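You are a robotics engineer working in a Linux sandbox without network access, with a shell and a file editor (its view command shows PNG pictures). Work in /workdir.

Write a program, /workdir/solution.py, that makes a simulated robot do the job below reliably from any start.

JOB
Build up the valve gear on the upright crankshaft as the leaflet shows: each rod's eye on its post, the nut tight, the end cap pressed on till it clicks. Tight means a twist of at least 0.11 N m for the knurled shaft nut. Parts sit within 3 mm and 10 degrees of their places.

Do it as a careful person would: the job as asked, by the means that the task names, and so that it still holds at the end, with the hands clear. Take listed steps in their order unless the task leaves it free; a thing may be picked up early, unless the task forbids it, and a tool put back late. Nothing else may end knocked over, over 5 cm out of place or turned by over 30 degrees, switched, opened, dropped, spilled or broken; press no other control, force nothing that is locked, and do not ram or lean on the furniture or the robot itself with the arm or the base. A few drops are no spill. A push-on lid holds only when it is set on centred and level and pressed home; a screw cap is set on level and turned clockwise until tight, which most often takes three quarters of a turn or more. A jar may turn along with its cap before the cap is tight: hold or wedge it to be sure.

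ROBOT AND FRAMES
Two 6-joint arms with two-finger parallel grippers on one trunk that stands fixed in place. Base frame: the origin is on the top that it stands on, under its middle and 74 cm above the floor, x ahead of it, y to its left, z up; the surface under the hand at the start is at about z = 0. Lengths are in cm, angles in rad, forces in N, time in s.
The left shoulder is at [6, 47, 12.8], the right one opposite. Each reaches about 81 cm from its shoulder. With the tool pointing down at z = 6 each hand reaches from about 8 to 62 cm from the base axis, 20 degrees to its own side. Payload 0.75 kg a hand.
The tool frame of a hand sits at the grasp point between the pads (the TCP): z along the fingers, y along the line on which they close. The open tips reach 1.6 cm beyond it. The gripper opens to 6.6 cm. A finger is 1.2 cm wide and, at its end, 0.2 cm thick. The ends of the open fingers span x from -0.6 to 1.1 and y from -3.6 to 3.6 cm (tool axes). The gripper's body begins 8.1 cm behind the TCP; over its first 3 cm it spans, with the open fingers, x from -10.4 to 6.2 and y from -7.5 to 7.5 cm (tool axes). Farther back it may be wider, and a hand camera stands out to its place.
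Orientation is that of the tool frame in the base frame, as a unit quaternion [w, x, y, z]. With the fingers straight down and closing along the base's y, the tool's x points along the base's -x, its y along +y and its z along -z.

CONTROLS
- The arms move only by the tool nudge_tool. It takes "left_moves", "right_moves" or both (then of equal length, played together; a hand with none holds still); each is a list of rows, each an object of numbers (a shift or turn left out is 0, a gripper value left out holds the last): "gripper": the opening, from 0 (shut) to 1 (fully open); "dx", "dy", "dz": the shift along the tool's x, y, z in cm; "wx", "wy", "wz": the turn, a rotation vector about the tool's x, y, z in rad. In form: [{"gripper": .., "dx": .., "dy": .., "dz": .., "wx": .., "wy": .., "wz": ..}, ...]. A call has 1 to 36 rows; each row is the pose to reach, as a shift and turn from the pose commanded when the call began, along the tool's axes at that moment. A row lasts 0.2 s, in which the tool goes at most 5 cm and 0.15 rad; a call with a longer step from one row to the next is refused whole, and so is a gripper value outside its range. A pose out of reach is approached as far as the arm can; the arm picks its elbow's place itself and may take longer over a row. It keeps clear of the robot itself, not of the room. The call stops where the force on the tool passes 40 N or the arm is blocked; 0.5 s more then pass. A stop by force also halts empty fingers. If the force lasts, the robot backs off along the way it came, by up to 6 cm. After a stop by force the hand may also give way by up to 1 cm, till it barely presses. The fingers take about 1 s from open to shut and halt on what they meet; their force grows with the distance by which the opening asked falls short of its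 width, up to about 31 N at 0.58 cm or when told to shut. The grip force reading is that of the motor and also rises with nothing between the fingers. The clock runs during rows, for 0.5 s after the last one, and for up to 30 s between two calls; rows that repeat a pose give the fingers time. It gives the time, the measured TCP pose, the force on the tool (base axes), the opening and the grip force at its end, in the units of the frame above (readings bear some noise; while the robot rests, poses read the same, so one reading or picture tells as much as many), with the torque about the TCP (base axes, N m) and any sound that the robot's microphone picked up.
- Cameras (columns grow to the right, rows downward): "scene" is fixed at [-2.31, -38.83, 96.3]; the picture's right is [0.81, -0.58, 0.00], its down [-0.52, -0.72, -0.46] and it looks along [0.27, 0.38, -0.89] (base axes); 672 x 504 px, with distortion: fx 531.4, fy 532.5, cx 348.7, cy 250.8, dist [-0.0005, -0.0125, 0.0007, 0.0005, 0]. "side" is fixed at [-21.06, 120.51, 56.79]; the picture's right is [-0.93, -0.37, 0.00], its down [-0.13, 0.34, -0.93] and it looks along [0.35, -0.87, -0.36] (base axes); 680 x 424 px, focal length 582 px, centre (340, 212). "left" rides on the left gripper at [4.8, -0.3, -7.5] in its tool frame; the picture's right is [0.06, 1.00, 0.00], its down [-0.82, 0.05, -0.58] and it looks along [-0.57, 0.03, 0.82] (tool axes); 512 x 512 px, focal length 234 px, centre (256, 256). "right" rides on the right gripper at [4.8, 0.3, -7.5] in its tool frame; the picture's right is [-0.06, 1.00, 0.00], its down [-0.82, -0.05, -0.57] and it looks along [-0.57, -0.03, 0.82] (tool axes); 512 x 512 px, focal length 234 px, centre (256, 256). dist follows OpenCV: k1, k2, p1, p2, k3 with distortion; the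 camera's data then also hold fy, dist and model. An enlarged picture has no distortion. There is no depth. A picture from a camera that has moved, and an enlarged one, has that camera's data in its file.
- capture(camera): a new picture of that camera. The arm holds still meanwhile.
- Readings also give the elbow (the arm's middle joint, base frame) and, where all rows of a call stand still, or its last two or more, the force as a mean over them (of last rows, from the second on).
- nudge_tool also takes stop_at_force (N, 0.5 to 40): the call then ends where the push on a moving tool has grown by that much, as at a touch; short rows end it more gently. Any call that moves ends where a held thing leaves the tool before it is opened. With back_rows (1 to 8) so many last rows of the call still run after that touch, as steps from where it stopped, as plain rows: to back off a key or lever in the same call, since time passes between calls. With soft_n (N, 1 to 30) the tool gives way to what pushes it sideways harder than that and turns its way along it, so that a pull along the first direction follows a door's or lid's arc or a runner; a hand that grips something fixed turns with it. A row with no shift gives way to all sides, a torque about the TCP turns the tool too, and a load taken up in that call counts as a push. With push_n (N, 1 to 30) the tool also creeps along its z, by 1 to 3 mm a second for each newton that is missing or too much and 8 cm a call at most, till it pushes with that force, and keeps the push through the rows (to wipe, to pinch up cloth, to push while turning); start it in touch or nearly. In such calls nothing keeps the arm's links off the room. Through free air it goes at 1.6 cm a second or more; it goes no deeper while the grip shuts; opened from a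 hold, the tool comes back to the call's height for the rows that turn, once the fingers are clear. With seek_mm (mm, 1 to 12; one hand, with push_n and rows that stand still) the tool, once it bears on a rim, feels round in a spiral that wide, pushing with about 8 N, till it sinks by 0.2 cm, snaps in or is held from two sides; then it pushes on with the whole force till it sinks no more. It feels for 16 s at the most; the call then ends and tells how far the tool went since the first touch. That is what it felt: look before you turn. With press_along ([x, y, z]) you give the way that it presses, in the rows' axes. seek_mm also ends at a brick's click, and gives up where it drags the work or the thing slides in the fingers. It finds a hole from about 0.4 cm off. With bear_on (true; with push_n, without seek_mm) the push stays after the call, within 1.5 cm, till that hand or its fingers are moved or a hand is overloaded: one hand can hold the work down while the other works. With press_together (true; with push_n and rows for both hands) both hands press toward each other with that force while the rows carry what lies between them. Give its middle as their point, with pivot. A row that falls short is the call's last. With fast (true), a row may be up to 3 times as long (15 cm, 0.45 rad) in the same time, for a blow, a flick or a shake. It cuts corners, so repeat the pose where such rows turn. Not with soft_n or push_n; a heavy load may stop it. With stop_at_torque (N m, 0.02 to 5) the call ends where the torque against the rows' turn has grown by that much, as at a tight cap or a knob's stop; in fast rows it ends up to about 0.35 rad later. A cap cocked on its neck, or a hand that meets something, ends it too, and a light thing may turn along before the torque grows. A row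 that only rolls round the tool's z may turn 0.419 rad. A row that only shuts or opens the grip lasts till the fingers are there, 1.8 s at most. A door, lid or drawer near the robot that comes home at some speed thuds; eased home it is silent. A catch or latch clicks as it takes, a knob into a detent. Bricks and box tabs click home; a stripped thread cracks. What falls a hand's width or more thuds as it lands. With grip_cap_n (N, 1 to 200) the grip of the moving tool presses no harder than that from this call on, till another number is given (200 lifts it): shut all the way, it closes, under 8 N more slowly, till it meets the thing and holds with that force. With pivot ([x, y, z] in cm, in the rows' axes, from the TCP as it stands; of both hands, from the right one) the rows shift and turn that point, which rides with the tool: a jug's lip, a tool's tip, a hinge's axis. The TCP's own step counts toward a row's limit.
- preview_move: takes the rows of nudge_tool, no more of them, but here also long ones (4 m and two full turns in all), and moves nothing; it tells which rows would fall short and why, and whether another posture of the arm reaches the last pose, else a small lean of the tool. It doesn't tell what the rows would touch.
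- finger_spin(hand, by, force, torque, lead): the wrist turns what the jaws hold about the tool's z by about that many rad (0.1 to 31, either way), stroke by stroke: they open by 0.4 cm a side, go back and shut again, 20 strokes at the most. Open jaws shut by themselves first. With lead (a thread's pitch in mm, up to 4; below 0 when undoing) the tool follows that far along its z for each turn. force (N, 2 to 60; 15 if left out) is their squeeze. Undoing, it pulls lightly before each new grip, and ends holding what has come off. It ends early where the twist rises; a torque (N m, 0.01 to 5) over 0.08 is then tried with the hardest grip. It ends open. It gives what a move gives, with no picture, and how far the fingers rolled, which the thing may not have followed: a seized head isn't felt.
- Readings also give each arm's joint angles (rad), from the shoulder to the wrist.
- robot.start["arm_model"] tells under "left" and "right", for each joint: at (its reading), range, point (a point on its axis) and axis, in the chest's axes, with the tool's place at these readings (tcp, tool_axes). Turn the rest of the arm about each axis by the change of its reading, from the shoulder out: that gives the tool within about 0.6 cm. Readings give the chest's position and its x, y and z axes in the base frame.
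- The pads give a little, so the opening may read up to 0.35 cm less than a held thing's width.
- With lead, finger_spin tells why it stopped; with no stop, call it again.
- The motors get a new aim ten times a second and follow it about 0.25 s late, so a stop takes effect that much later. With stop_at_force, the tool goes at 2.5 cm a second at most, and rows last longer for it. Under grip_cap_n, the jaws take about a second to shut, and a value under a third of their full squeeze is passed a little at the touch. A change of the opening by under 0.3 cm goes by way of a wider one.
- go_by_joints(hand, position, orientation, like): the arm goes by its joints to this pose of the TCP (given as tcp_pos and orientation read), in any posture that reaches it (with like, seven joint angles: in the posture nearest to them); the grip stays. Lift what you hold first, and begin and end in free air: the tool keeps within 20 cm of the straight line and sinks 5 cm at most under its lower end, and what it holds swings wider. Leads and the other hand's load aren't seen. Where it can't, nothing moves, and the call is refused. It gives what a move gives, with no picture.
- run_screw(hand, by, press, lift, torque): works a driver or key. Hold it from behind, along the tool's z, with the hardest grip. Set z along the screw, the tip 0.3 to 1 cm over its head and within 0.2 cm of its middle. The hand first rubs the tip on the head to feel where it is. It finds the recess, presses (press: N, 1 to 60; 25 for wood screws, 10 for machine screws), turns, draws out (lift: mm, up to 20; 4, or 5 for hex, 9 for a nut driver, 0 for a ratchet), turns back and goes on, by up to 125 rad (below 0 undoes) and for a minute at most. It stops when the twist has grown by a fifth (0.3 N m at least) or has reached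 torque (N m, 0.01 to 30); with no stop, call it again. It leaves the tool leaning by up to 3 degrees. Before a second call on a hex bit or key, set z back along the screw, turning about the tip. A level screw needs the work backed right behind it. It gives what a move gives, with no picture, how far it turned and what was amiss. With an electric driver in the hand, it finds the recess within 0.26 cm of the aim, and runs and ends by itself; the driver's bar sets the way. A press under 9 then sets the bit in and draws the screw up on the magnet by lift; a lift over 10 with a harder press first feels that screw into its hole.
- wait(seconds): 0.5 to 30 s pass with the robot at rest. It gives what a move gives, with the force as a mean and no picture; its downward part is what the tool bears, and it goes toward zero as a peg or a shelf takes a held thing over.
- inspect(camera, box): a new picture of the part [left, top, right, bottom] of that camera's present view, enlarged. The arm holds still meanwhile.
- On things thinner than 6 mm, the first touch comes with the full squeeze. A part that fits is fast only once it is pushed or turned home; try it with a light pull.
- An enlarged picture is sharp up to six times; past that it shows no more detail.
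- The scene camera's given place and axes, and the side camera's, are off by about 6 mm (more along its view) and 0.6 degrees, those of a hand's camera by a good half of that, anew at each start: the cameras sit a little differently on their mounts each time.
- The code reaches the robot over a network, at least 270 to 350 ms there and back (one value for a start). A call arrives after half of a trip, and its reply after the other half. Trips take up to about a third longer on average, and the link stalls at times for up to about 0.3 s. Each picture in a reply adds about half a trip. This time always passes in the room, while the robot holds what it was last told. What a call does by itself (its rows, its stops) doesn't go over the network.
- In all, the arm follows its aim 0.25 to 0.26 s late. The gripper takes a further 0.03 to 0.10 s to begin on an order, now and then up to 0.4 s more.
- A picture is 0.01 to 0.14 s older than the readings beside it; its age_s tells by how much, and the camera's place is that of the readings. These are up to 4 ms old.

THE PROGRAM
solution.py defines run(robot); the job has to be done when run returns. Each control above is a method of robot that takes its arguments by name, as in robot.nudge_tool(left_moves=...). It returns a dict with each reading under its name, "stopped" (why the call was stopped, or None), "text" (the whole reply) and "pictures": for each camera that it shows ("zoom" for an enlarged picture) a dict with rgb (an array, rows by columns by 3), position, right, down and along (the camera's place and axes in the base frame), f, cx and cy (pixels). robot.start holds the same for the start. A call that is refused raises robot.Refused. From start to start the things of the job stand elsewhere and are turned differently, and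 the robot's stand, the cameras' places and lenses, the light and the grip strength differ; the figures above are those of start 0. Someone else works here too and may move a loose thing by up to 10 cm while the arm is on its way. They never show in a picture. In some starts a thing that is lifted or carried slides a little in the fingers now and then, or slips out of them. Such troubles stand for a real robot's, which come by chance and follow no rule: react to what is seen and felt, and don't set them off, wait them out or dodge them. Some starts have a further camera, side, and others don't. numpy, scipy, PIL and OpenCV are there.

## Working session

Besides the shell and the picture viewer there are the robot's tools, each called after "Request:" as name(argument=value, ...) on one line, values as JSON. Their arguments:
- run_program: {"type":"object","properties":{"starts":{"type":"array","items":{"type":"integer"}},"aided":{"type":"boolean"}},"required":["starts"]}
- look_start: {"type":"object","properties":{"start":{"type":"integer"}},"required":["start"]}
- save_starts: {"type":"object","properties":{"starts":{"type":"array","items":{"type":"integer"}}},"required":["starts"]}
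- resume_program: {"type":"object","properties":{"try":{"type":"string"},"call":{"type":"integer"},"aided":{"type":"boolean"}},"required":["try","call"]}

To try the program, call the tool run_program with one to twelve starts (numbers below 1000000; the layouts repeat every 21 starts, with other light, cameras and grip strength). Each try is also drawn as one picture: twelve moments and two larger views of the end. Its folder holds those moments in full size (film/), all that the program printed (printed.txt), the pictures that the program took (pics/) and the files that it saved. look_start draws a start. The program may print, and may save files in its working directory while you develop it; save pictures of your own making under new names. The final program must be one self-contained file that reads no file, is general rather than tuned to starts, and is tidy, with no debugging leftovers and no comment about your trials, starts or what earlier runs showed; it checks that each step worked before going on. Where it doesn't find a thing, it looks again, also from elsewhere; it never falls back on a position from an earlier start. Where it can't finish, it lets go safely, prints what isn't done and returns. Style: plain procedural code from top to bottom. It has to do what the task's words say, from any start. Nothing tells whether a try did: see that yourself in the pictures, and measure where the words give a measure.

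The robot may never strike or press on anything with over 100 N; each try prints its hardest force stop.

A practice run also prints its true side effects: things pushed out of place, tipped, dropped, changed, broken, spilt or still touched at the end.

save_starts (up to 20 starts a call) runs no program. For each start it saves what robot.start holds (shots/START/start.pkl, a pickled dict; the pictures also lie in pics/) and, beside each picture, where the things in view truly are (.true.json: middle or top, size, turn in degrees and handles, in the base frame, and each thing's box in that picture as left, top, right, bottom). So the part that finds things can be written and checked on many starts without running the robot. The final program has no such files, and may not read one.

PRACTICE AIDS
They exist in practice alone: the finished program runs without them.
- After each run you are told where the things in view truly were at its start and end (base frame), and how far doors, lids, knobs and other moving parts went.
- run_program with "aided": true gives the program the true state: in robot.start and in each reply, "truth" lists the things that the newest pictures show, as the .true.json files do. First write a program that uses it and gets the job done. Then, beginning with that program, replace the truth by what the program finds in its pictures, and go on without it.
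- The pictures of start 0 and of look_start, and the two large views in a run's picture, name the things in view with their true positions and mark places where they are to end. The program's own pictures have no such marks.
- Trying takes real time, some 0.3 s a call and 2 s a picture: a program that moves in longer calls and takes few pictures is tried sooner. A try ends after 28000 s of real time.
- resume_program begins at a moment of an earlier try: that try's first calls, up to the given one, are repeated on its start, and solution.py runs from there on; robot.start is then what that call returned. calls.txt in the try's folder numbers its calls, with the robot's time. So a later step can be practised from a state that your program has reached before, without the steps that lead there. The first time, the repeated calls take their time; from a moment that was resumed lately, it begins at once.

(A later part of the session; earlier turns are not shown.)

View /tmp/a.png

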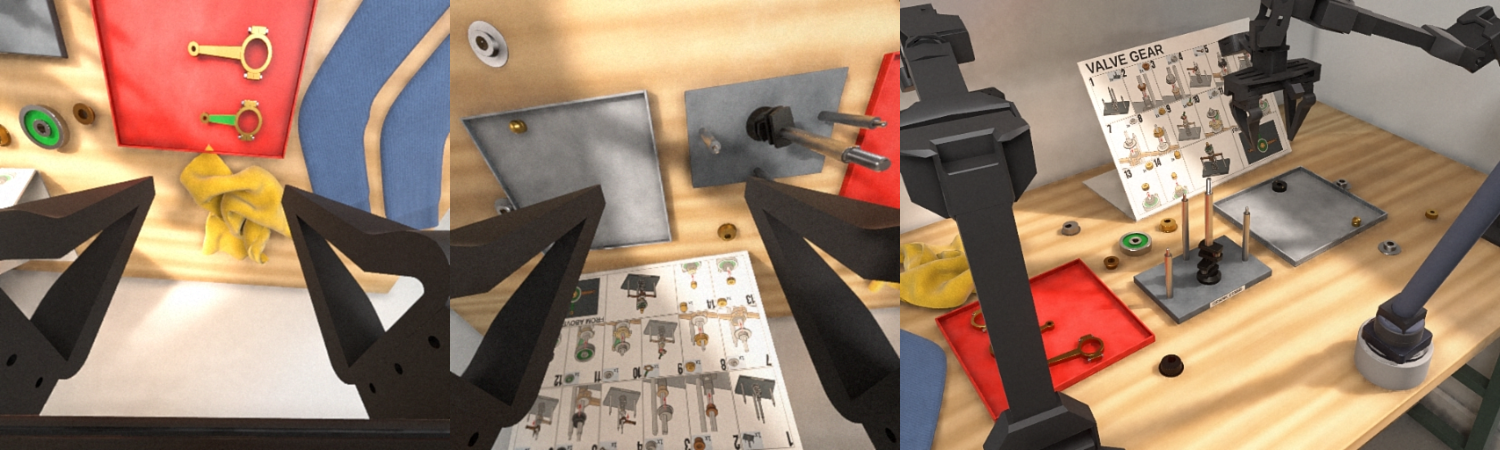

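```bash
cd /workdir; wc -l dev/src/*.py; cat dev/src/f_calibrate.py
```

```text
    83 dev/src/a_geometry.py
   230 dev/src/b_arm.py
   220 dev/src/c_edges.py
   182 dev/src/d_models.py
   142 dev/src/e_travel.py
   202 dev/src/f_calibrate.py
   338 dev/src/g_survey.py
   399 dev/src/h_handle.py
   216 dev/src/j_assemble.py
   159 dev/src/k_main.py
  2171 total

# ---------------------------------------------------------------- looking, and learning the arms' errors

def behind_fingers(hand, opening=None):
    """A test of which points in the hand camera's frame the fingers hide."""
    mount, half = camera_mount(hand), (opening or state[hand]["width"]) / 2

    def covered(seen):
        ray = apply(mount, seen) - mount[:3, 3]
        out = np.zeros(len(seen), bool)
        for x, reach in ((-1.5, -1.7), (-0.7, 0.4), (-0.25, TIP), (0.3, TIP), (0.9, TIP), (1.3, -0.5), (2.0, -3.5)):
            t = (x - mount[0, 3]) / np.minimum(ray[:, 0], -1e-6)
            p = mount[:3, 3] + t[:, None] * ray
            out |= (t < 1.05) & (p[:, 2] < reach) & ((abs(p[:, 1]) > half - 0.12 + 0.1 * (TIP - p[:, 2])) | (p[:, 2] < -5.5))
        return out
    return covered


def behind(model, T, also):
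    """A test of which points in a camera's frame are hidden by a model at the pose T, or by what another test knows."""
    back = inv(T)
    return lambda seen: hidden(apply(back, seen), back[:3, 3], model["solids"]) | also(seen)


def behind_hand(hand):
    """A test of which points in the hand camera's frame the fingers, or the part in them, hide."""
    name = state[hand]["holds"]
    return behind(PARTS[name], inv(camera_mount(hand)) @ state[hand]["held"], behind_fingers(hand)) if name else behind_fingers(hand)


def behind_work(hand):
    """A test of which points in the hand camera's frame the empty hand, the stand or the leaflet hides."""
    camera, normal = camera_pose(hand), np.array([np.cos(LEAFLET_LEAN), 0, -np.sin(LEAFLET_LEAN)])
    fingers = behind_fingers(hand, state[hand]["width"] - 0.7)
    nearer = behind({"solids": built_stand()["solids"][1:]}, inv(camera) @ state["stand"], fingers)
    T = inv(state["leaflet"]) @ camera

    def covered(seen):
        points, eye = apply(T, seen), T[:3, 3]
        through = eye + (points - eye) * (eye @ normal / ((eye - points) @ normal + 1e-9))[:, None]
        return nearer(seen) | ((points @ normal > 0) & (abs(through[:, 1]) < 21) & (through[:, 2] < 26.5))
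    return covered


def photograph(hand, points=None, margin=1.15):
    """A picture by the hand's camera, enlarged on these points of the room if any are given."""
    if points is None:
        return state["robot"].capture(camera=hand)["pictures"][hand]
    at = pixels(state[hand]["lens"], apply(inv(camera_pose(hand)), points))
    half = float(np.clip(np.ptp(at, axis=0).max() / 2 * margin, 43, 255))
    x, y = np.clip((at.min(0) + at.max(0)) / 2, half, 511 - half).tolist()
    return state["robot"].inspect(camera=hand, box=[x - half, y - half, x + half, y + half])["pictures"]["zoom"]


def viewpoint(hand, target, distance, lean, roll, sway=0.0, ahead=0.2):
    """Joint readings that put target at a distance from the camera, in the clear part of its picture."""
    way = outward(hand, target)
    R = turn(sway * way) @ hand_down(hand, target, np.arctan2(-way[1], -way[0]) + roll, lean)[:3, :3]
    return solve(hand, pose(target - R @ (MOUNT[hand][:3, 3] + distance * np.array([-np.sin(ahead), 0, np.cos(ahead)])), R))


def search_stand(picture, camera, covered):
    """The best match for the stand in a picture: its score and its pose in the room."""
    centre, size, cell = np.array([30, 0, PLATE_TOP]), 160, 0.4
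    spectrum = smooth_spectrum(plan_view(picture, camera, centre, size, cell, covered), 0.7)
    guesses = []
    for yaw in np.radians(np.arange(-180, 180, 4)):
        scores = match_map(spectrum, PLATE, camera, centre, upright(*centre[:2], 0, yaw), cell)
        row, column = np.unravel_index(scores.argmax(), scores.shape)
        guesses.append((scores.max(), *(centre[:2] + (np.array([column, row]) - size // 2) * cell), 0, yaw))
    found = []
    for guess in sorted(guesses, reverse=True)[:4]:
        T = fit([picture], PLATE, inv(camera) @ upright(*guess[1:]), 8, 0.3, (1, 1, 1, 0.06, 0.06, 0.06), covered, 1.5)[0]
        T, score, _ = fit([picture], built_stand(), T, 5, 0.2, (0.5, 0.5, 0.5, 0.04, 0.04, 0.04), covered)
        found.append((score, camera @ T))
    return max(found, key=lambda f: f[0])


def adjust():
    """Least squares for the joints' zero errors, the cameras' seats and the stand's place, from all sightings.
    Returns how badly each sighting agrees with the result."""
    spread = np.r_[np.tile([0.035] * 6 + [0.35] * 3 + [0.006] * 3, 2), 100, 100, 100]
    x = np.r_[state["left"]["errors"], state["right"]["errors"], state["stand"][:2, 3], heading(state["stand"])]

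    def misfit(x, hand, q, seen):
        errors = x[12 * HANDS.index(hand):][:12]
        camera = to_pose(errors[6:]) @ MOUNT[hand]
        if q is None:
            return to_vector(inv(seen) @ inv(camera))
        return to_vector(inv(seen) @ inv(links(hand, q + errors[:6])[0] @ camera) @ upright(x[24], x[25], 0, x[26]))

    for _ in range(3):
        H, pull = np.diag(spread ** -2.0), -np.r_[x[:24], 0, 0, 0] * spread ** -2.0
        for hand, q, seen, weight in state["sightings"]:
            r, J = misfit(x, hand, q, seen), np.zeros((6, 27))
            for i in [*range(12 * HANDS.index(hand), 12 * HANDS.index(hand) + 12), 24, 25, 26]:
                J[:, i] = (misfit(x + 1e-5 * np.eye(27)[i], hand, q, seen) - r) / 1e-5
            H, pull = H + J.T @ weight @ J, pull - J.T @ weight @ r
        x = x + np.linalg.solve(H, pull)
    state["left"]["errors"], state["right"]["errors"], state["stand"] = x[:12], x[12:24], upright(x[24], x[25], 0, x[26])
    return [misfit(x, *sighting) @ weight @ misfit(x, *sighting) for *sighting, weight in state["sightings"]]


def stand_corners():
    return apply(state["stand"], np.vstack([grid([-4.8, 7.8], [-9.5, 9.5], [0]), [(0, 0, STUD_TOP)],
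                                            [(x, y, top + PIN_LENGTH) for x, y, top in POSTS.values()]]))


def sight_stand(hand, first):
    """Fits the stand in a new picture and notes the sighting; drops any that is at odds with the others."""
    picture, camera, covered = photograph(hand, None if first else stand_corners(), 1.3), camera_pose(hand), behind_fingers(hand)
    for T in (None if first else state["stand"], None):
        T = inv(camera) @ (search_stand(picture, camera, covered)[1] if T is None else T)
        T = fit([picture], PLATE, T, 16, 0.3, (1, 1, 1, 0.04, 0.04, 0.04), covered, 1.5)[0]
        T, score, doubt = fit([picture], bare_stand(), T, 6, 0.15, (0.5, 0.5, 0.5, 0.04, 0.04, 0.04), covered)
        print('sight',hand,'%.2f'%score)
        if score > 0.72 and norm((camera @ T - state["stand"])[:3, 3]) < 7:
            state["sightings"].append((hand, state[hand]["q"], T, inv(doubt + np.diag([0.06] * 3 + [0.002] * 3) ** 2)))
            misfits = [misfit * (q is not None) for misfit, (_, q, *_) in zip(adjust(), state["sightings"])]
            print('misfits',np.array(misfits).round())
            if stand_sightings(hand) > 3 and max(misfits) > 30:
                del state["sightings"][np.argmax(misfits)]
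                adjust()
            return


def stand_sightings(hand):
    return sum(other == hand and q is not None for other, q, *_ in state["sightings"])


def sight_fingers(hand, picture):
    """Fits the open fingers in a picture, which shows where the camera sits on the hand."""
    fits = [fit([picture], finger_edges(state[hand]["width"]), inv(shifted(MOUNT[hand], shift)), 8, 0.1, [0.3] * 3 + [0.004] * 3)
            for shift in grid([-0.5, 0, 0.5], [-0.3, 0.3], [-0.5, 0, 0.5])]
    T, score, doubt = max(fits, key=lambda f: f[1])
    print('fingers',hand,'%.2f'%score)
    if score > 0.78:
        state["sightings"].append((hand, None, T, inv(doubt + np.diag([0.04] * 3 + [0.01] * 3) ** 2)))
        adjust()
    return score > 0.78


def calibrate(hand, wanted):
    """Views the stand in postures that differ widely, which shows how far the arm's readings are off."""
    target, tried = apply(state["stand"], (0, 0, 5)), []
    fingers_seen = sight_fingers(hand, state["robot"].start["pictures"][hand])
    make_way(hand)
    while len(tried) < wanted + 6 and (stand_sightings(hand) < wanted or not fingers_seen):
        first = stand_sightings(hand) == 0
        views = [viewpoint(hand, target, distance, lean, roll, sway) for distance in (26, 31)
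                 for lean in (-0.15, 0.1, 0.35, 0.6) for roll in (-2.4, -1.2, 0, 1.2, 2.4) for sway in (-0.25, 0, 0.25)]
        views = [q for q in views if q is not None and clearance(hand, q) > (5 if first else 3)]
        if not views:
            break
        if first:
            q = sorted(views, key=lambda q: norm(q - state[hand]["q"]))[min(3 * len(tried), len(views) - 1)]
        else:
            q = max(views, key=lambda q: min(norm((q - old) * [2, 2, 2, 1.5, 1.5, 0.6]) for old in tried))
        tried.append(q)
        if gets_to(hand, q):
            sight_stand(hand, first)
            fingers_seen = fingers_seen or sight_fingers(hand, photograph(hand))
    if stand_sightings(hand) < 2:
        raise Trouble("the %s hand's camera does not make out the stand" % hand)


def start_views():
    """The first pictures, each with its camera's pose and a test of what the fingers hide."""
    pictures = state["robot"].start["pictures"]
    return ([(pictures[hand], camera_pose(hand, state[hand]["first"]), behind_fingers(hand, FULL_OPENING)) for hand in HANDS]
            + [(pictures["scene"], given_pose(pictures["scene"]), None)])


def find_stand():
    """Finds the stand in the first pictures, or else in new ones from higher up."""
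    views = start_views()
    for hand, yaw in zip(HANDS * 3, (0, 0, 0.8, -0.8, -0.8, 0.8)):
        score, T = max((search_stand(*view) for view in views), key=lambda f: f[0])
        print('stand score %.2f'%score)
        if score > 0.62:
            state["stand"] = upright(T[0, 3], T[1, 3], 0, heading(T))
            return
        slide(hand, hand_down(hand, (28, 18 * SIDE[hand], TRAVEL_HEIGHT + 1), np.pi + yaw, 0.15))
        views = [(photograph(hand), camera_pose(hand), behind_fingers(hand))]
    raise Trouble("the stand is not found")


def find_leaflet():
    """Finds the leaflet, which stands behind the work, so that the hands can keep off it."""
    points, ways = edges(leaflet_edges(), np.array([-20, 0, 30]), 1.3)
    places, best = grid(np.arange(38, 66, 0.7), np.arange(-45, 45, 0.7), [0]), []
    views = [(picture, inv(camera), fft.ifft2(smooth_spectrum(edge_field(tones(picture, 0.7)), 2.0)))
             for picture, camera, _ in start_views()]
    for yaw in np.radians(np.arange(-10, 11, 2)):
        scores = 0
        for picture, back, field in views:
            at, ahead = (pixels(picture, apply(back, places[:, None] + p @ about_z(yaw).T)) for p in (points, points + 0.1 * ways))
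            use, along = inside(picture, at), (ahead - at) @ [1, 1j]
            columns, rows = np.rint(at * use[..., None]).astype(int).transpose(2, 0, 1)
            scores = scores - (field[rows, columns] * np.conj(along) ** 2 / (abs(along) ** 2 + 1e-9) * use).real.mean(1)
        best.append((scores.max(), upright(*places[scores.argmax()], yaw)))
    state["leaflet"] = max(best, key=lambda f: f[0])[1]
```

```bash
cd /workdir; grep -v '^hunch' runs/027_start50/out.txt | cut -c1-220 | head -220
```

```text
[0] stand score 0.85
[0] fingers left 0.87
[3] sight left 0.83
[3] misfits [0. 0.]
[5] sight left 0.83
[5] misfits [0. 0. 0.]
[7] sight left 0.82
[7] misfits [0. 1. 2. 1.]
[10] sight left 0.81
[10] misfits [0. 2. 3. 1. 2.]
[12] sight left 0.82
[12] misfits [0. 2. 1. 2. 2. 2.]
[14] sight left 0.82
[14] misfits [0. 3. 2. 3. 2. 3. 7.]
[14] fingers right 0.87
[17] sight right 0.85
[17] misfits [0. 3. 2. 3. 2. 3. 7. 0. 0.]
[19] sight right 0.85
[19] misfits [0. 3. 2. 2. 2. 3. 7. 0. 3. 1.]
[21] sight right 0.85
[21] misfits [0. 3. 2. 2. 2. 3. 7. 0. 4. 6. 2.]
[24] sight right 0.83
[24] misfits [ 0.  3.  2.  2.  3.  3.  7.  0.  2. 11.  3.  4.]
[27] sight right 0.85
[27] misfits [ 0.  3.  2.  2.  3.  4.  8.  0.  2. 13.  3.  2.  3.]
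[27] stand [28.477  9.583  0.   ] -0.0038880898244057225
[58] loose [('flywheel', 1.14), ('nut', 0.95), ('collar', 0.91), ('collar', 0.89), ('brass sheave', 0.7), ('cap', 0.69), ('bush', 0.76), ('coupling', 0.82), ('black sheave', 0.69), ('bronze rod', 0.8), ('bronze rod', 0.7
[58] CHECKPOINT step0 call 58 t 134.5
[60] look bush 0.76 [ 0.085  0.004 -0.12   0.008  0.001  0.001]
[60] take bush left put on [41.668  8.542  0.045] tilt 0.00 lean 0.00 gap 1.00 
[63] at grasp [-0.028 -0.081 -0.104] True
[64] width 2.48 33.0
[68] held bush 0.81 [-0.037  0.045  0.102  0.005  0.003 -0.001]
[69] stand  0.82 [ 0.011 -0.06   0.05  -0.     0.002 -0.001]
[72] peck 19.65 [0 0 0] [ 0.077 -0.081 18.925] [-1.6, 3.8, 0.1]
[76] peck 17.1 [0 0 0] [ 0.026 -0.026 16.477] [-2.9, 4.9, 2.4]
[79] bottom [-0.014 -0.016  2.077] [0.2, -0.3, 5.9]
[81] seat bush 0.83 [-0.001 -0.022  0.002  0.001  0.004  0.   ]
[82] DONE 0 bush
[82] CHECKPOINT step1 call 82 t 179.8
[86] look bright sheave 0.81 [-0.024  0.056 -0.088 -0.001  0.003 -0.014]
[86] take bright sheave left put on [14.369 30.343 -0.023] tilt 0.00 lean 0.00 gap 1.00 
[91] at grasp [ 0.093 -0.056  0.035] True
[92] width 2.67 32.6
[96] held bright sheave 0.72 [ 0.22   0.126 -0.561 -0.006  0.006  0.257]
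[97] stand  0.82 [-0.042  0.033  0.107  0.     0.     0.003]
[99] peck 19.65 [0 0 0] [ 0.203 -0.12  18.442] [-2.5, 3.0, 0.1]
[104] peck 17.1 [0 0 0] [ 0.104 -0.043 16.827] [1.5, -2.0, 12.8]
[106] held bright sheave 0.32 [-0.219  0.318 -0.042  0.057  0.073  0.358]
[116] peck 17.1 [0 0 0] [-0.061 -0.132 17.415] [-7.3, 11.5, 9.7]
[118] held bright sheave 0.45 [-0.224  0.323 -0.162 -0.159  0.015 -0.095]
[118] TROUBLE the bright sheave does not go on
[119] LOST bright sheave [28.408  9.456 17.426] 0.76 
[124] stand  0.77 [-0.296  0.108  0.061  0.001 -0.001 -0.026]
[125] shaft bright sheave 0.74 (array([-0.274,  0.062,  7.566, -0.208, -0.061,  0.011]), [0.49, 0.48, 0.74, 0.32], '')
[132] held bright sheave 0.81 [-0.039  0.062 -0.255  0.01   0.08  -0.049]
[133] stand  0.83 [-0.354  0.118  0.096  0.002  0.001 -0.023]
[137] peck 19.65 [0 0 0] [ 0.234  0.121 19.356] [2.3, -4.5, 11.4]
[139] held bright sheave 0.58 [ 0.063 -0.158  0.199 -0.269  0.072  0.096]
[139] TROUBLE the bright sheave does not go on
[141] held bright sheave 0.53 [-0.004  0.053  0.102  0.03   0.003  0.787]
[145] set down bright sheave -0.28 0.10 [14.693 -0.433  2.191] [ 0.138 -0.154 -0.125] False
[151] stand  0.82 [-0.257  0.05   0.078  0.001 -0.001 -0.022]
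[155] posture bright sheave 0.70 0.00
[155] look bright sheave 0.77 [ 0.023 -0.056 -0.29   0.002 -0.006  0.042]
[155] take bright sheave left put on [14.578 -0.103  0.007] tilt 0.00 lean 0.00 gap 1.00 
[162] at grasp [-0.029  0.059 -0.056] True
[163] width 2.71 33.5
[167] held bright sheave 0.84 [-0.078 -0.001  0.021 -0.003 -0.005  0.015]
[168] stand  0.84 [-0.305  0.101  0.052 -0.    -0.001 -0.021]
[171] peck 19.65 [0 0 0] [-0.186 -0.136 18.975] [-4.0, 4.3, 1.9]
[181] peck 17.1 [0 0 0] [-0.16  -0.024 17.086] [-6.1, 9.6, 11.9]
[183] held bright sheave 0.81 [-0.058  0.011  0.034  0.008  0.069 -0.013]
[193] peck 17.1 [0 0 0] [-0.173 -0.116 17.22 ] [-5.0, 8.3, 10.9]
[195] held bright sheave 0.80 [-0.018 -0.     0.006 -0.     0.018 -0.009]
[205] peck 17.1 [0.16 0.   0.  ] [-0.11  -0.083 17.141] [-6.2, 10.7, 12.2]
[207] held bright sheave 0.80 [-0.091 -0.001  0.048  0.003  0.087 -0.028]
[211] peck 17.1 [-0.08   0.139  0.   ] [-0.267  0.088 16.548] [-2.4, 3.6, 3.7]
[214] bottom [-0.254  0.084  1.168] [-5.1, 5.4, 14.8]
[216] seat bright sheave 0.79 [-0.276  0.078 -0.026  0.001 -0.011 -0.078]
[217] DONE 1 bright sheave
[217] CHECKPOINT step2 call 217 t 400.0
[220] look bronze rod 0.78 [ 0.057 -0.112 -0.098  0.003 -0.007 -0.004]
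[220] take bronze rod left put on [43.817 19.603  0.01 ] tilt 0.00 lean 0.00 gap 1.00 
[224] at grasp [ 0.056 -0.05   0.029] True
[225] width 0.99 32.9
[229] held bronze rod 0.60 [-0.524 -0.089 -0.064 -0.088  0.013  0.002]
[230] stand  0.82 [-0.324  0.108  0.175  0.     0.    -0.022]
[232] held bronze rod 0.73 [ 0.077  0.104 -0.114  0.074 -0.06  -0.005]
[237] peck 10.6 [0 0 0] [-0.211  0.09   9.624] [-0.9, 0.2, 3.7]
[237] bottom [-0.211  0.09   0.224] [-0.9, 0.2, 3.7]
[239] seat bronze rod 0.76 [ 0.117  0.285  0.041 -0.    -0.006 -0.022]
[239] TROUBLE the bronze rod is not on its seat
[243] stand  0.80 [-0.349  0.092  0.037  0.001  0.003 -0.023]
[244] shaft bronze rod 0.83 (array([ 0.114,  0.336,  0.028,  0.008, -0.022, -0.022]), [0.82, 0.83, 0.44, 0.32], '')
[252] held bronze rod 0.83 [-0.019  0.011 -0.154  0.01  -0.019  0.006]
[253] stand  0.82 [-0.348  0.108  0.106  0.     0.    -0.024]
[255] held bronze rod 0.81 [-0.005  0.008 -0.003 -0.003  0.009 -0.003]
[259] peck 10.6 [0 0 0] [-0.03  -0.06  10.393] [0.1, 1.3, 17.6]
[261] held bronze rod 0.81 [ 0.022  0.025 -0.067  0.046 -0.042  0.001]
[265] peck 10.6 [0 0 0] [-0.056 -0.065 10.402] [-1.1, 3.4, 17.9]
[267] held bronze rod 0.79 [ 0.025 -0.007 -0.072  0.011 -0.039  0.004]
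[270] peck 10.6 [0.16 0.   0.  ] [ 0.098 -0.101 10.477] [-3.8, 4.1, 11.0]
[272] held bronze rod 0.78 [ 0.015  0.009 -0.046 -0.001 -0.026 -0.001]
[275] peck 10.6 [-0.08   0.139  0.   ] [-0.276  0.144  9.626] [-3.1, 3.7, 0.1]
[275] bottom [-0.276  0.144  0.226] [-3.1, 3.7, 0.1]
[277] seat bronze rod 0.79 [ 0.13   0.297  0.069  0.002 -0.017 -0.013]
[277] TROUBLE the bronze rod is not on its seat
[281] stand  0.80 [-0.298  0.073  0.052  0.001 -0.    -0.023]
[282] shaft bronze rod 0.84 (array([ 0.082,  0.247,  0.073, -0.012, -0.044, -0.013]), [0.84, 0.84, 0.36, 0.34], '')
[283] DONE 2 bronze rod
[283] CHECKPOINT step3 call 283 t 510.6
[286] posture black sheave 0.75 0.00
[286] look black sheave 0.75 [-0.125 -0.132 -0.12  -0.001  0.007  0.045]
[286] take black sheave left put on [54.755 21.161  0.001] tilt 0.00 lean 0.00 gap 1.00 
[289] at grasp [-0.028  0.033  0.014] True
[290] width 2.67 32.8
[294] held black sheave 0.83 [ 0.073 -0.054  0.013 -0.002  0.01   0.022]
[295] stand  0.83 [-0.219  0.097  0.081 -0.002  0.002 -0.024]
[298] peck 19.65 [0 0 0] [-0.159 -0.103 18.997] [-1.6, 1.2, -0.2]
[300] peck 17.1 [0 0 0] [-0.257  0.043 16.54 ] [-4.0, 8.3, 2.3]
[304] bottom [-0.247  0.049 -0.054] [-1.3, 1.7, 12.3]
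[306] seat black sheave 0.83 [-0.271  0.101 -0.025  0.001  0.004 -0.024]
[307] DONE 3 black sheave
[307] CHECKPOINT step4 call 307 t 555.8
[310] look bronze rod 0.77 [-0.036  0.051  0.073  0.011 -0.006  0.005]
[310] take bronze rod left put on [18.694 12.916  0.141] tilt 0.00 lean 0.00 gap 1.00 
[314] at grasp [0.034 0.029 0.078] True
[315] width 1.02 33.6
[319] held bronze rod 0.82 [ 0.024  0.053 -0.23  -0.011 -0.001 -0.017]
[320] stand  0.84 [-0.308 -0.004  0.125 -0.001 -0.    -0.025]
[322] held bronze rod 0.81 [-0.006  0.022  0.035  0.018  0.011 -0.001]
[329] peck 11.799999999999999 [0 0 0] [-0.095 -0.001 11.563] [-0.1, 0.2, 16.4]
[331] held bronze rod 0.80 [-0.013 -0.04  -0.017 -0.01  -0.031  0.012]
[334] peck 11.799999999999999 [0 0 0] [-0.195  0.016 11.585] [-0.5, 0.7, 16.8]
[336] held bronze rod 0.83 [ 0.003 -0.006 -0.078 -0.001 -0.034  0.   ]
[341] peck 11.799999999999999 [0.16 0.   0.  ] [ 0.047  0.026 11.674] [-2.5, 4.8, 13.2]
[343] held bronze rod 0.81 [ 0.042 -0.03  -0.083 -0.037 -0.056  0.004]
[346] peck 11.799999999999999 [-0.08   0.139  0.   ] [-0.352  0.089 10.959] [0.1, -1.0, 3.8]
[347] bottom [-0.3   -0.002  0.023] [0.8, -3.8, 9.6]
[349] seat bronze rod 0.80 [-0.075 -0.261  0.053  0.009  0.018 -0.018]
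[350] DONE 4 bronze rod
[350] CHECKPOINT step5 call 350 t 627.5
[354] posture collar 0.61 0.02
[354] look collar 0.70 [ 0.043 -0.044  0.265  0.004 -0.005  0.   ]
[354] take collar right set down [ 34.721 -19.44    0.496] tilt 0.00 lean 0.00 gap 1.00 
[359] at grasp [-0.047 -0.083  0.037] True
[360] width 2.08 33.0
[362] held collar 0.84 [ 0.133  0.094 -0.094 -0.002 -0.011  0.   ]
[366] set down collar -0.01 0.01 [15.94   7.857  2.08 ] [ 0.097  0.134 -0.161] True
[374] posture collar 0.82 0.01
[374] look collar 0.81 [-0.135 -0.236 -0.253 -0.008  0.004  2.859]
[374] take collar left put on [16.06   8.266 -0.053] tilt 0.00 lean 0.00 gap 1.00 
[377] at grasp [ 0.063 -0.035 -0.038] True
[378] width 2.08 33.1
[383] held collar 0.83 [ 0.011 -0.056  0.106 -0.001  0.002  0.   ]
[384] stand  0.83 [-0.289  0.062  0.072  0.001  0.001 -0.021]
[388] peck 19.65 [0 0 0] [-0.083 -0.001 18.481] [-4.5, 8.1, -4.7]
[391] peck 17.1 [0 0 0] [-0.229  0.038 16.346] [-3.1, 4.8, -0.3]
[394] bottom [-0.237  0.022 -0.089] [-0.6, -0.3, 14.6]
[396] seat collar 0.80 [-0.194  0.111 -0.047 -0.007  0.003  0.001]
[397] DONE 5 collar
[397] CHECKPOINT step6 call 397 t 715.4
[401] posture brass sheave 0.64 0.01
[401] look brass sheave 0.64 [ 0.004 -0.087 -0.2   -0.002  0.009  0.008]
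[401] take brass sheave left put on [19.672 -3.686 -0.029] tilt 0.00 lean 0.00 gap 1.00 
[404] at grasp [-0.084  0.039 -0.088] True
[405] width 2.71 33.5
[409] held brass sheave 0.80 [ 0.046  0.02   0.185 -0.006  0.001  0.022]
[410] stand  0.83 [-0.235 -0.009  0.086 -0.002  0.002 -0.02 ]
[412] peck 19.65 [0 0 0] [-0.167 -0.136 19.05 ] [-2.1, 0.1, 1.8]
[417] peck 17.1 [0 0 0] [-0.229  0.041 17.086] [-5.2, 6.6, 8.5]
[419] held brass sheave 0.81 [ 0.001  0.002 -0.006  0.     0.004  0.003]
[422] peck 17.1 [0 0 0] [-0.252  0.03  17.069] [-3.1, 4.3, 9.9]
[424] held brass sheave 0.81 [ 0.001 -0.001 -0.001 -0.002 -0.002 -0.   ]
[434] peck 17.1 [0.16 0.   0.  ] [-0.208 -0.058 17.163] [-5.6, 9.0, 10.0]
[436] held brass sheave 0.81 [-0.001  0.004  0.     0.001  0.003 -0.004]
[440] peck 17.1 [-0.08   0.139  0.   ] [-0.265  0.064 16.432] [-1.8, 4.0, -1.2]
[443] bottom [-0.249  0.048 -0.057] [-1.3, 2.4, 10.0]
[445] seat brass sheave 0.80 [-0.279  0.096 -0.042 -0.011  0.011 -0.001]
[446] DONE 6 brass sheave
[446] CHECKPOINT step7 call 446 t 795.5
[449] look green rod 0.82 [ 0.1    0.066  0.226  0.006 -0.001  0.   ]
[449] take green rod left put on [37.758 36.235  0.487] tilt 0.00 lean 0.00 gap 1.00 
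[452] at grasp [ 0.057 -0.016  0.084] True
[453] width 0.96 33.6
[457] held green rod 0.78 [-0.15   0.018 -0.165  0.007  0.022 -0.009]
[458] stand  0.84 [-0.228  0.088  0.022  0.001  0.    -0.019]
[460] held green rod 0.77 [ 0.012  0.007  0.023  0.013 -0.009  0.002]
[463] peck 14.1 [0 0 0] [-0.264 -0.013 13.222] [-3.5, 3.6, 1.1]
[464] bottom [-0.204 -0.017 -0.058] [2.7, -5.6, 6.4]
[466] seat green rod 0.73 [-0.203  0.01   0.007 -0.    -0.016 -0.008]
[467] DONE 7 green rod
[467] CHECKPOINT step8 call 467 t 833.0
[471] posture collar 0.59 0.02
[471] look collar 0.71 [ 0.074  0.058  0.13   0.    -0.009  0.001]
[471] take collar right set down [ 27.605 -16.576   0.462] tilt 0.00 lean 0.00 gap 0.68 
[474] at grasp [0.142 0.057 0.089] True
[475] width 2.08 33.5
[477] held collar 0.85 [-0.034 -0.069 -0.074 -0.     0.004  0.001]
[480] set down collar 0.00 0.00 [17.986 -9.629  2.052] [ 0.143  0.036 -0.059] True
[487] posture collar 0.82 0.01
[487] look collar 0.84 [-0.023 -0.034 -0.265  0.002 -0.001 -0.619]
[487] take collar left put on [ 17.999 -10.041  -0.065] tilt 0.00 lean 0.00 gap 1.00 
[490] at grasp [ 0.072 -0.082 -0.107] True
[491] width 2.08 33.2
[495] held collar 0.84 [-0.033 -0.021  0.106  0.003  0.     0.001]
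[496] stand  0.84 [-0.281  0.017  0.093  0.002  0.002 -0.023]
[499] peck 19.65 [0 0 0] [-0.144  0.07  19.009] [-3.4, 5.4, -1.8]
[502] peck 17.1 [0 0 0] [-0.198  0.035 16.558] [-4.5, 9.3, 0.0]
[504] bottom [-0.209  0.031 -0.054] [1.0, -4.2, 8.7]
[506] seat collar 0.81 [ 0.028  0.239 -0.066 -0.002  0.006  0.   ]
[507] DONE 8 collar
[507] CHECKPOINT step9 call 507 t 908.8
[512] posture flywheel 0.10 0.32
[512] GONE flywheel [ 30.889 -31.794   0.707] 1.1359550335355697
[516] posture flywheel 0.91 0.01
[516] look flywheel 0.94 [-0.16   0.144  0.196 -0.003  0.006  0.044]
[519] posture flywheel 0.87 0.05
[519] look flywheel 0.92 [ 0.075 -0.057 -0.015 -0.001  0.002 -0.023]
```

```bash
cd /workdir; grep -v '^hunch' runs/027_start50/out.txt | cut -c1-220 | sed -n '221,330p'; ls runs/027_start50 runs/027_start50/notes | head -150
```

```text
[519] take flywheel right set down [ 23.932 -33.184   0.049] tilt 0.00 lean 0.25 gap 1.00 
[522] at grasp [-0.005 -0.069 -0.019] True
[523] width 5.64 32.7
[525] held flywheel 0.85 [-0.019 -0.027  0.032 -0.008  0.004  0.011]
[529] set down flywheel -0.26 0.01 [10.264 13.58   1.971] [ 0.162  0.046 -0.172] True
[537] posture flywheel 0.90 0.01
[537] look flywheel 0.94 [ 0.153  0.069 -0.244  0.001  0.004  0.024]
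[537] take flywheel left put on [10.108 14.124 -0.044] tilt 0.00 lean 0.00 gap 1.00 
[540] at grasp [ 0.005 -0.102  0.047] True
[541] width 5.64 32.8
[545] held flywheel 0.84 [ 0.05   0.12  -0.05   0.001  0.004  0.003]
[546] stand  0.83 [-0.262  0.064  0.084  0.002  0.    -0.022]
[549] peck 19.65 [0 0 0] [-0.144 -0.154 18.897] [-2.2, 1.7, -0.6]
[553] peck 17.1 [0 0 0] [-0.26   0.026 16.386] [-5.6, 6.3, 1.3]
[555] bottom [-0.249  0.033  0.282] [0.7, -0.8, 14.9]
[557] seat flywheel 0.81 [-0.257  0.029 -0.064 -0.001 -0.002 -0.022]
[558] DONE 9 flywheel
[558] CHECKPOINT step10 call 558 t 1012.0
[561] posture coupling 0.83 0.01
[561] look coupling 0.86 [0.086 0.153 0.093 0.001 0.001 0.003]
[561] take coupling right set down [45.564  1.54   0.084] tilt 0.00 lean 0.25 gap 1.00 
[565] at grasp [0.017 0.051 0.131] True
[566] width 2.9 32.9
[568] held coupling 0.85 [-0.014  0.009 -0.115  0.004  0.001  0.002]
[572] set down coupling 0.25 0.00 [10.022 -9.937  2.111] [ 0.1    0.073 -0.014] True
[578] posture coupling 0.76 0.00
[578] look coupling 0.82 [-0.029 -0.14  -0.215  0.003  0.     0.005]
[581] posture coupling 0.80 0.00
[581] look coupling 0.84 [ 0.002 -0.016  0.005 -0.    -0.003  0.001]
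[581] take coupling left put on [ 9.958 -9.849 -0.01 ] tilt 0.00 lean 0.00 gap 1.00 
[584] at grasp [-0.02 -0.04  0.05] True
[585] width 2.84 32.8
[589] held coupling 0.84 [-0.053  0.004  0.067  0.001  0.002 -0.001]
[590] stand  0.82 [-0.139 -0.104  0.191 -0.001  0.    -0.019]
[593] peck 19.65 [0 0 0] [-0.17   0.066 18.943] [-2.4, 4.0, -1.5]
[596] peck 17.1 [0 0 0] [-0.234  0.055 16.444] [-4.5, 6.5, -0.5]
[597] bottom [-0.221  0.062  0.009] [3.8, -7.8, 6.1]
[599] seat coupling 0.82 [-0.244  0.047  0.004  0.001  0.003 -0.003]
[600] DONE 10 coupling
[600] CHECKPOINT step11 call 600 t 1099.0
[605] posture nut 0.67 0.09
[605] look nut 0.94 [-0.06  -0.084  0.442 -0.001 -0.     0.   ]
[605] take nut right set down [ 41.029 -23.564   0.685] tilt 0.00 lean 0.00 gap 1.00 
[608] at grasp [0.011 0.011 0.118] True
[609] width 2.15 32.6
[611] held nut 0.60 [ 0.011 -0.032 -0.155 -0.004  0.001 -0.   ]
[614] set down nut 0.00 0.00 [11.993 -1.674  2.108] [0.135 0.095 0.012] True
[621] posture nut 0.67 0.01
[621] look nut 0.80 [-0.156  0.156 -0.109  0.     0.001  0.171]
[624] posture nut 0.66 0.03
[624] look nut 0.73 [ 0.137  0.012 -0.029  0.001 -0.     0.   ]
[624] take nut left put on [12.009 -1.808  0.062] tilt 0.00 lean 0.00 gap 1.00 
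[627] at grasp [ 0.046 -0.03   0.102] True
[628] width 2.15 33.6
[632] held nut 0.59 [-0.068  0.047 -0.003  0.009  0.01   0.   ]
[633] stand  0.85 [-0.281  0.029  0.109  0.001  0.001 -0.024]
[635] peck 19.65 [0 0 0] [-0.249  0.043 19.143] [-3.8, 5.6, 3.3]
[637] bottom [-0.28   0.077  0.857] [0.3, -1.6, 14.9]
[639] seat nut 0.55 [-0.351  0.072  0.119  0.023  0.015  0.   ]
[639] TROUBLE the nut is not on its seat
[643] stand  0.83 [-0.245  0.056  0.073  0.001  0.003 -0.022]
[644] shaft nut 0.62 (array([-0.357,  0.139,  0.978,  0.008,  0.048,  0.001]), [0.61, 0.62, 0.44], '')
[646] hunch nut [29.977 21.583] 0.11 0.11 2.54
[646] hunch nut [27.077 18.283] 0.10 -0.05 1.56
[646] hunch nut [23.877  1.783] 0.18 0.03 1.98
[646] hunch nut [32.177 22.883] -0.03 -0.03 2.36
[646] hunch nut [31.277 18.183] 0.03 -0.12 2.84
[646] hunch nut [34.677 18.083] 0.11 -0.04 2.35
[648] hunch nut [45.377 24.983] 0.14 0.14 2.10
[648] hunch nut [35.877 17.783] 0.15 -0.00 0.02
[648] hunch nut [35.777 12.083] 0.04 -0.11 2.40
[648] hunch nut [26.577 19.783] -0.00 -0.00 2.85
[648] hunch nut [51.977 10.683] 0.14 0.14 2.64
[648] hunch nut [34.977  9.283] 0.15 0.00 2.14
[650] hunch nut [24.377 24.183] 0.12 0.12 0.25
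[650] hunch nut [29.577 22.183] 0.12 0.12 0.68
[650] hunch nut [31.377 18.283] 0.11 -0.04 2.87
[650] hunch nut [34.377 19.483] 0.01 0.01 0.23
[650] hunch nut [24.777 18.383] 0.16 0.01 0.17
[650] hunch nut [34.377 24.183] -0.02 -0.02 0.75
[652] hunch nut [27.077  0.283] 0.11 -0.04 0.37
[652] hunch nut [30.277 -3.617] 0.01 0.01 2.42
[652] hunch nut [32.977 -3.517] 0.01 0.01 2.81
[652] hunch nut [ 3.677 -1.417] 0.04 -0.11 0.82
[652] hunch nut [24.077  0.883] 0.14 -0.01 1.71
[652] hunch nut [24.577 -5.317] 0.18 0.03 0.20
[654] hunch nut [45.377 -4.117] 0.16 0.01 1.16
[654] hunch nut [36.577  7.983] 0.11 0.11 3.01
[654] hunch nut [24.277 -5.917] 0.21 0.06 1.10
[654] hunch nut [24.277  0.983] 0.17 0.02 1.29
[654] hunch nut [35.777 12.383] 0.02 -0.13 2.87
[654] hunch nut [36.577  6.683] -0.01 -0.01 2.99
[658] hunch nut [ 26.3 -27.6] 0.21 0.06 1.55
[658] hunch nut [ 26.1 -29. ] 0.11 -0.04 2.20
[658] hunch nut [  2.1 -37.3] 0.06 -0.09 0.78
[658] hunch nut [ 10.7 -44.8] 0.12 -0.03 0.45
[658] hunch nut [ 11.8 -38.8] 0.02 -0.13 2.63
[658] hunch nut [ 13.5 -40.5] 0.02 -0.13 1.53
[660] hunch nut [ 46.7 -27.4] 0.03 -0.12 0.42
[660] hunch nut [ 26.  -27.2] 0.14 -0.01 0.35
[660] hunch nut [ 25.9 -28.3] 0.18 0.03 1.44
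[660] hunch nut [ 24.3 -23.8] -0.00 -0.15 0.63
[660] hunch nut [ 47.9 -20.4] -0.02 -0.02 0.24
[660] hunch nut [ 24.4 -25.8] -0.01 -0.16 0.74
[662] hunch nut [ 47.5 -26.5] 0.14 -0.01 2.37
[662] hunch nut [ 53.6 -30. ] 0.11 -0.04 0.16
[662] hunch nut [ 39.5 -29. ] -0.04 -0.19 0.12
[662] hunch nut [ 54.1 -31.2] -0.05 -0.05 0.78
[662] hunch nut [ 63.4 -30.8] -0.00 -0.15 2.78
[662] hunch nut [ 57.2 -29.6] 0.03 -0.12 2.86
runs/027_start50:
calls.txt
film
film.png
log.pkl
notes
out.txt
pics
printed.txt
solution.py
state_step0.pkl
state_step1.pkl
state_step10.pkl
state_step11.pkl
state_step2.pkl
state_step3.pkl
state_step4.pkl
state_step5.pkl
state_step6.pkl
state_step7.pkl
state_step8.pkl
state_step9.pkl
surveys.pkl

runs/027_start50/notes:
0029_survey.jpg
0031_survey.jpg
0033_survey.jpg
0035_survey.jpg
0037_survey.jpg
0039_survey.jpg
0042_survey.jpg
0044_survey.jpg
0046_survey.jpg
0048_survey.jpg
0050_survey.jpg
0052_survey.jpg
0054_survey.jpg
0056_survey.jpg
0058_survey.jpg
0060_look.jpg
0068_held.jpg
0069_stand.jpg
0081_seat.jpg
0086_look.jpg
0096_held.jpg
0097_stand.jpg
0106_held.jpg
0118_held.jpg
0124_stand.jpg
0125_shaft.jpg
0132_held.jpg
0133_stand.jpg
0139_held.jpg
0141_held.jpg
0151_stand.jpg
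0153_survey.jpg
0155_look.jpg
0155_posture.jpg
0167_held.jpg
0168_stand.jpg
0183_held.jpg
0195_held.jpg
0207_held.jpg
0216_seat.jpg
0220_look.jpg
0229_held.jpg
0230_stand.jpg
0232_held.jpg
0239_seat.jpg
0243_stand.jpg
0244_shaft.jpg
0252_held.jpg
0253_stand.jpg
0255_held.jpg
0261_held.jpg
0267_held.jpg
0272_held.jpg
0277_seat.jpg
0281_stand.jpg
0282_shaft.jpg
0286_look.jpg
0286_posture.jpg
0294_held.jpg
0295_stand.jpg
0306_seat.jpg
0310_look.jpg
0319_held.jpg
0320_stand.jpg
0322_held.jpg
0331_held.jpg
0336_held.jpg
0343_held.jpg
0349_seat.jpg
0354_look.jpg
0354_posture.jpg
0362_held.jpg
0374_look.jpg
0374_posture.jpg
0383_held.jpg
0384_stand.jpg
0396_seat.jpg
0401_look.jpg
0401_posture.jpg
0409_held.jpg
0410_stand.jpg
0419_held.jpg
0424_held.jpg
0436_held.jpg
0445_seat.jpg
0449_look.jpg
0457_held.jpg
0458_stand.jpg
0460_held.jpg
0466_seat.jpg
0471_look.jpg
0471_posture.jpg
0477_held.jpg
0487_look.jpg
0487_posture.jpg
0495_held.jpg
0496_stand.jpg
0506_seat.jpg
0512_posture.jpg
0514_survey.jpg
0516_look.jpg
0516_posture.jpg
0519_look.jpg
0519_posture.jpg
0525_held.jpg
0537_look.jpg
0537_posture.jpg
0545_held.jpg
0546_stand.jpg
0557_seat.jpg
0561_look.jpg
0561_posture.jpg
0568_held.jpg
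0578_look.jpg
0578_posture.jpg
0581_look.jpg
0581_posture.jpg
0589_held.jpg
0590_stand.jpg
0599_seat.jpg
0605_look.jpg
0605_posture.jpg
0611_held.jpg
0621_look.jpg
0621_posture.jpg
```

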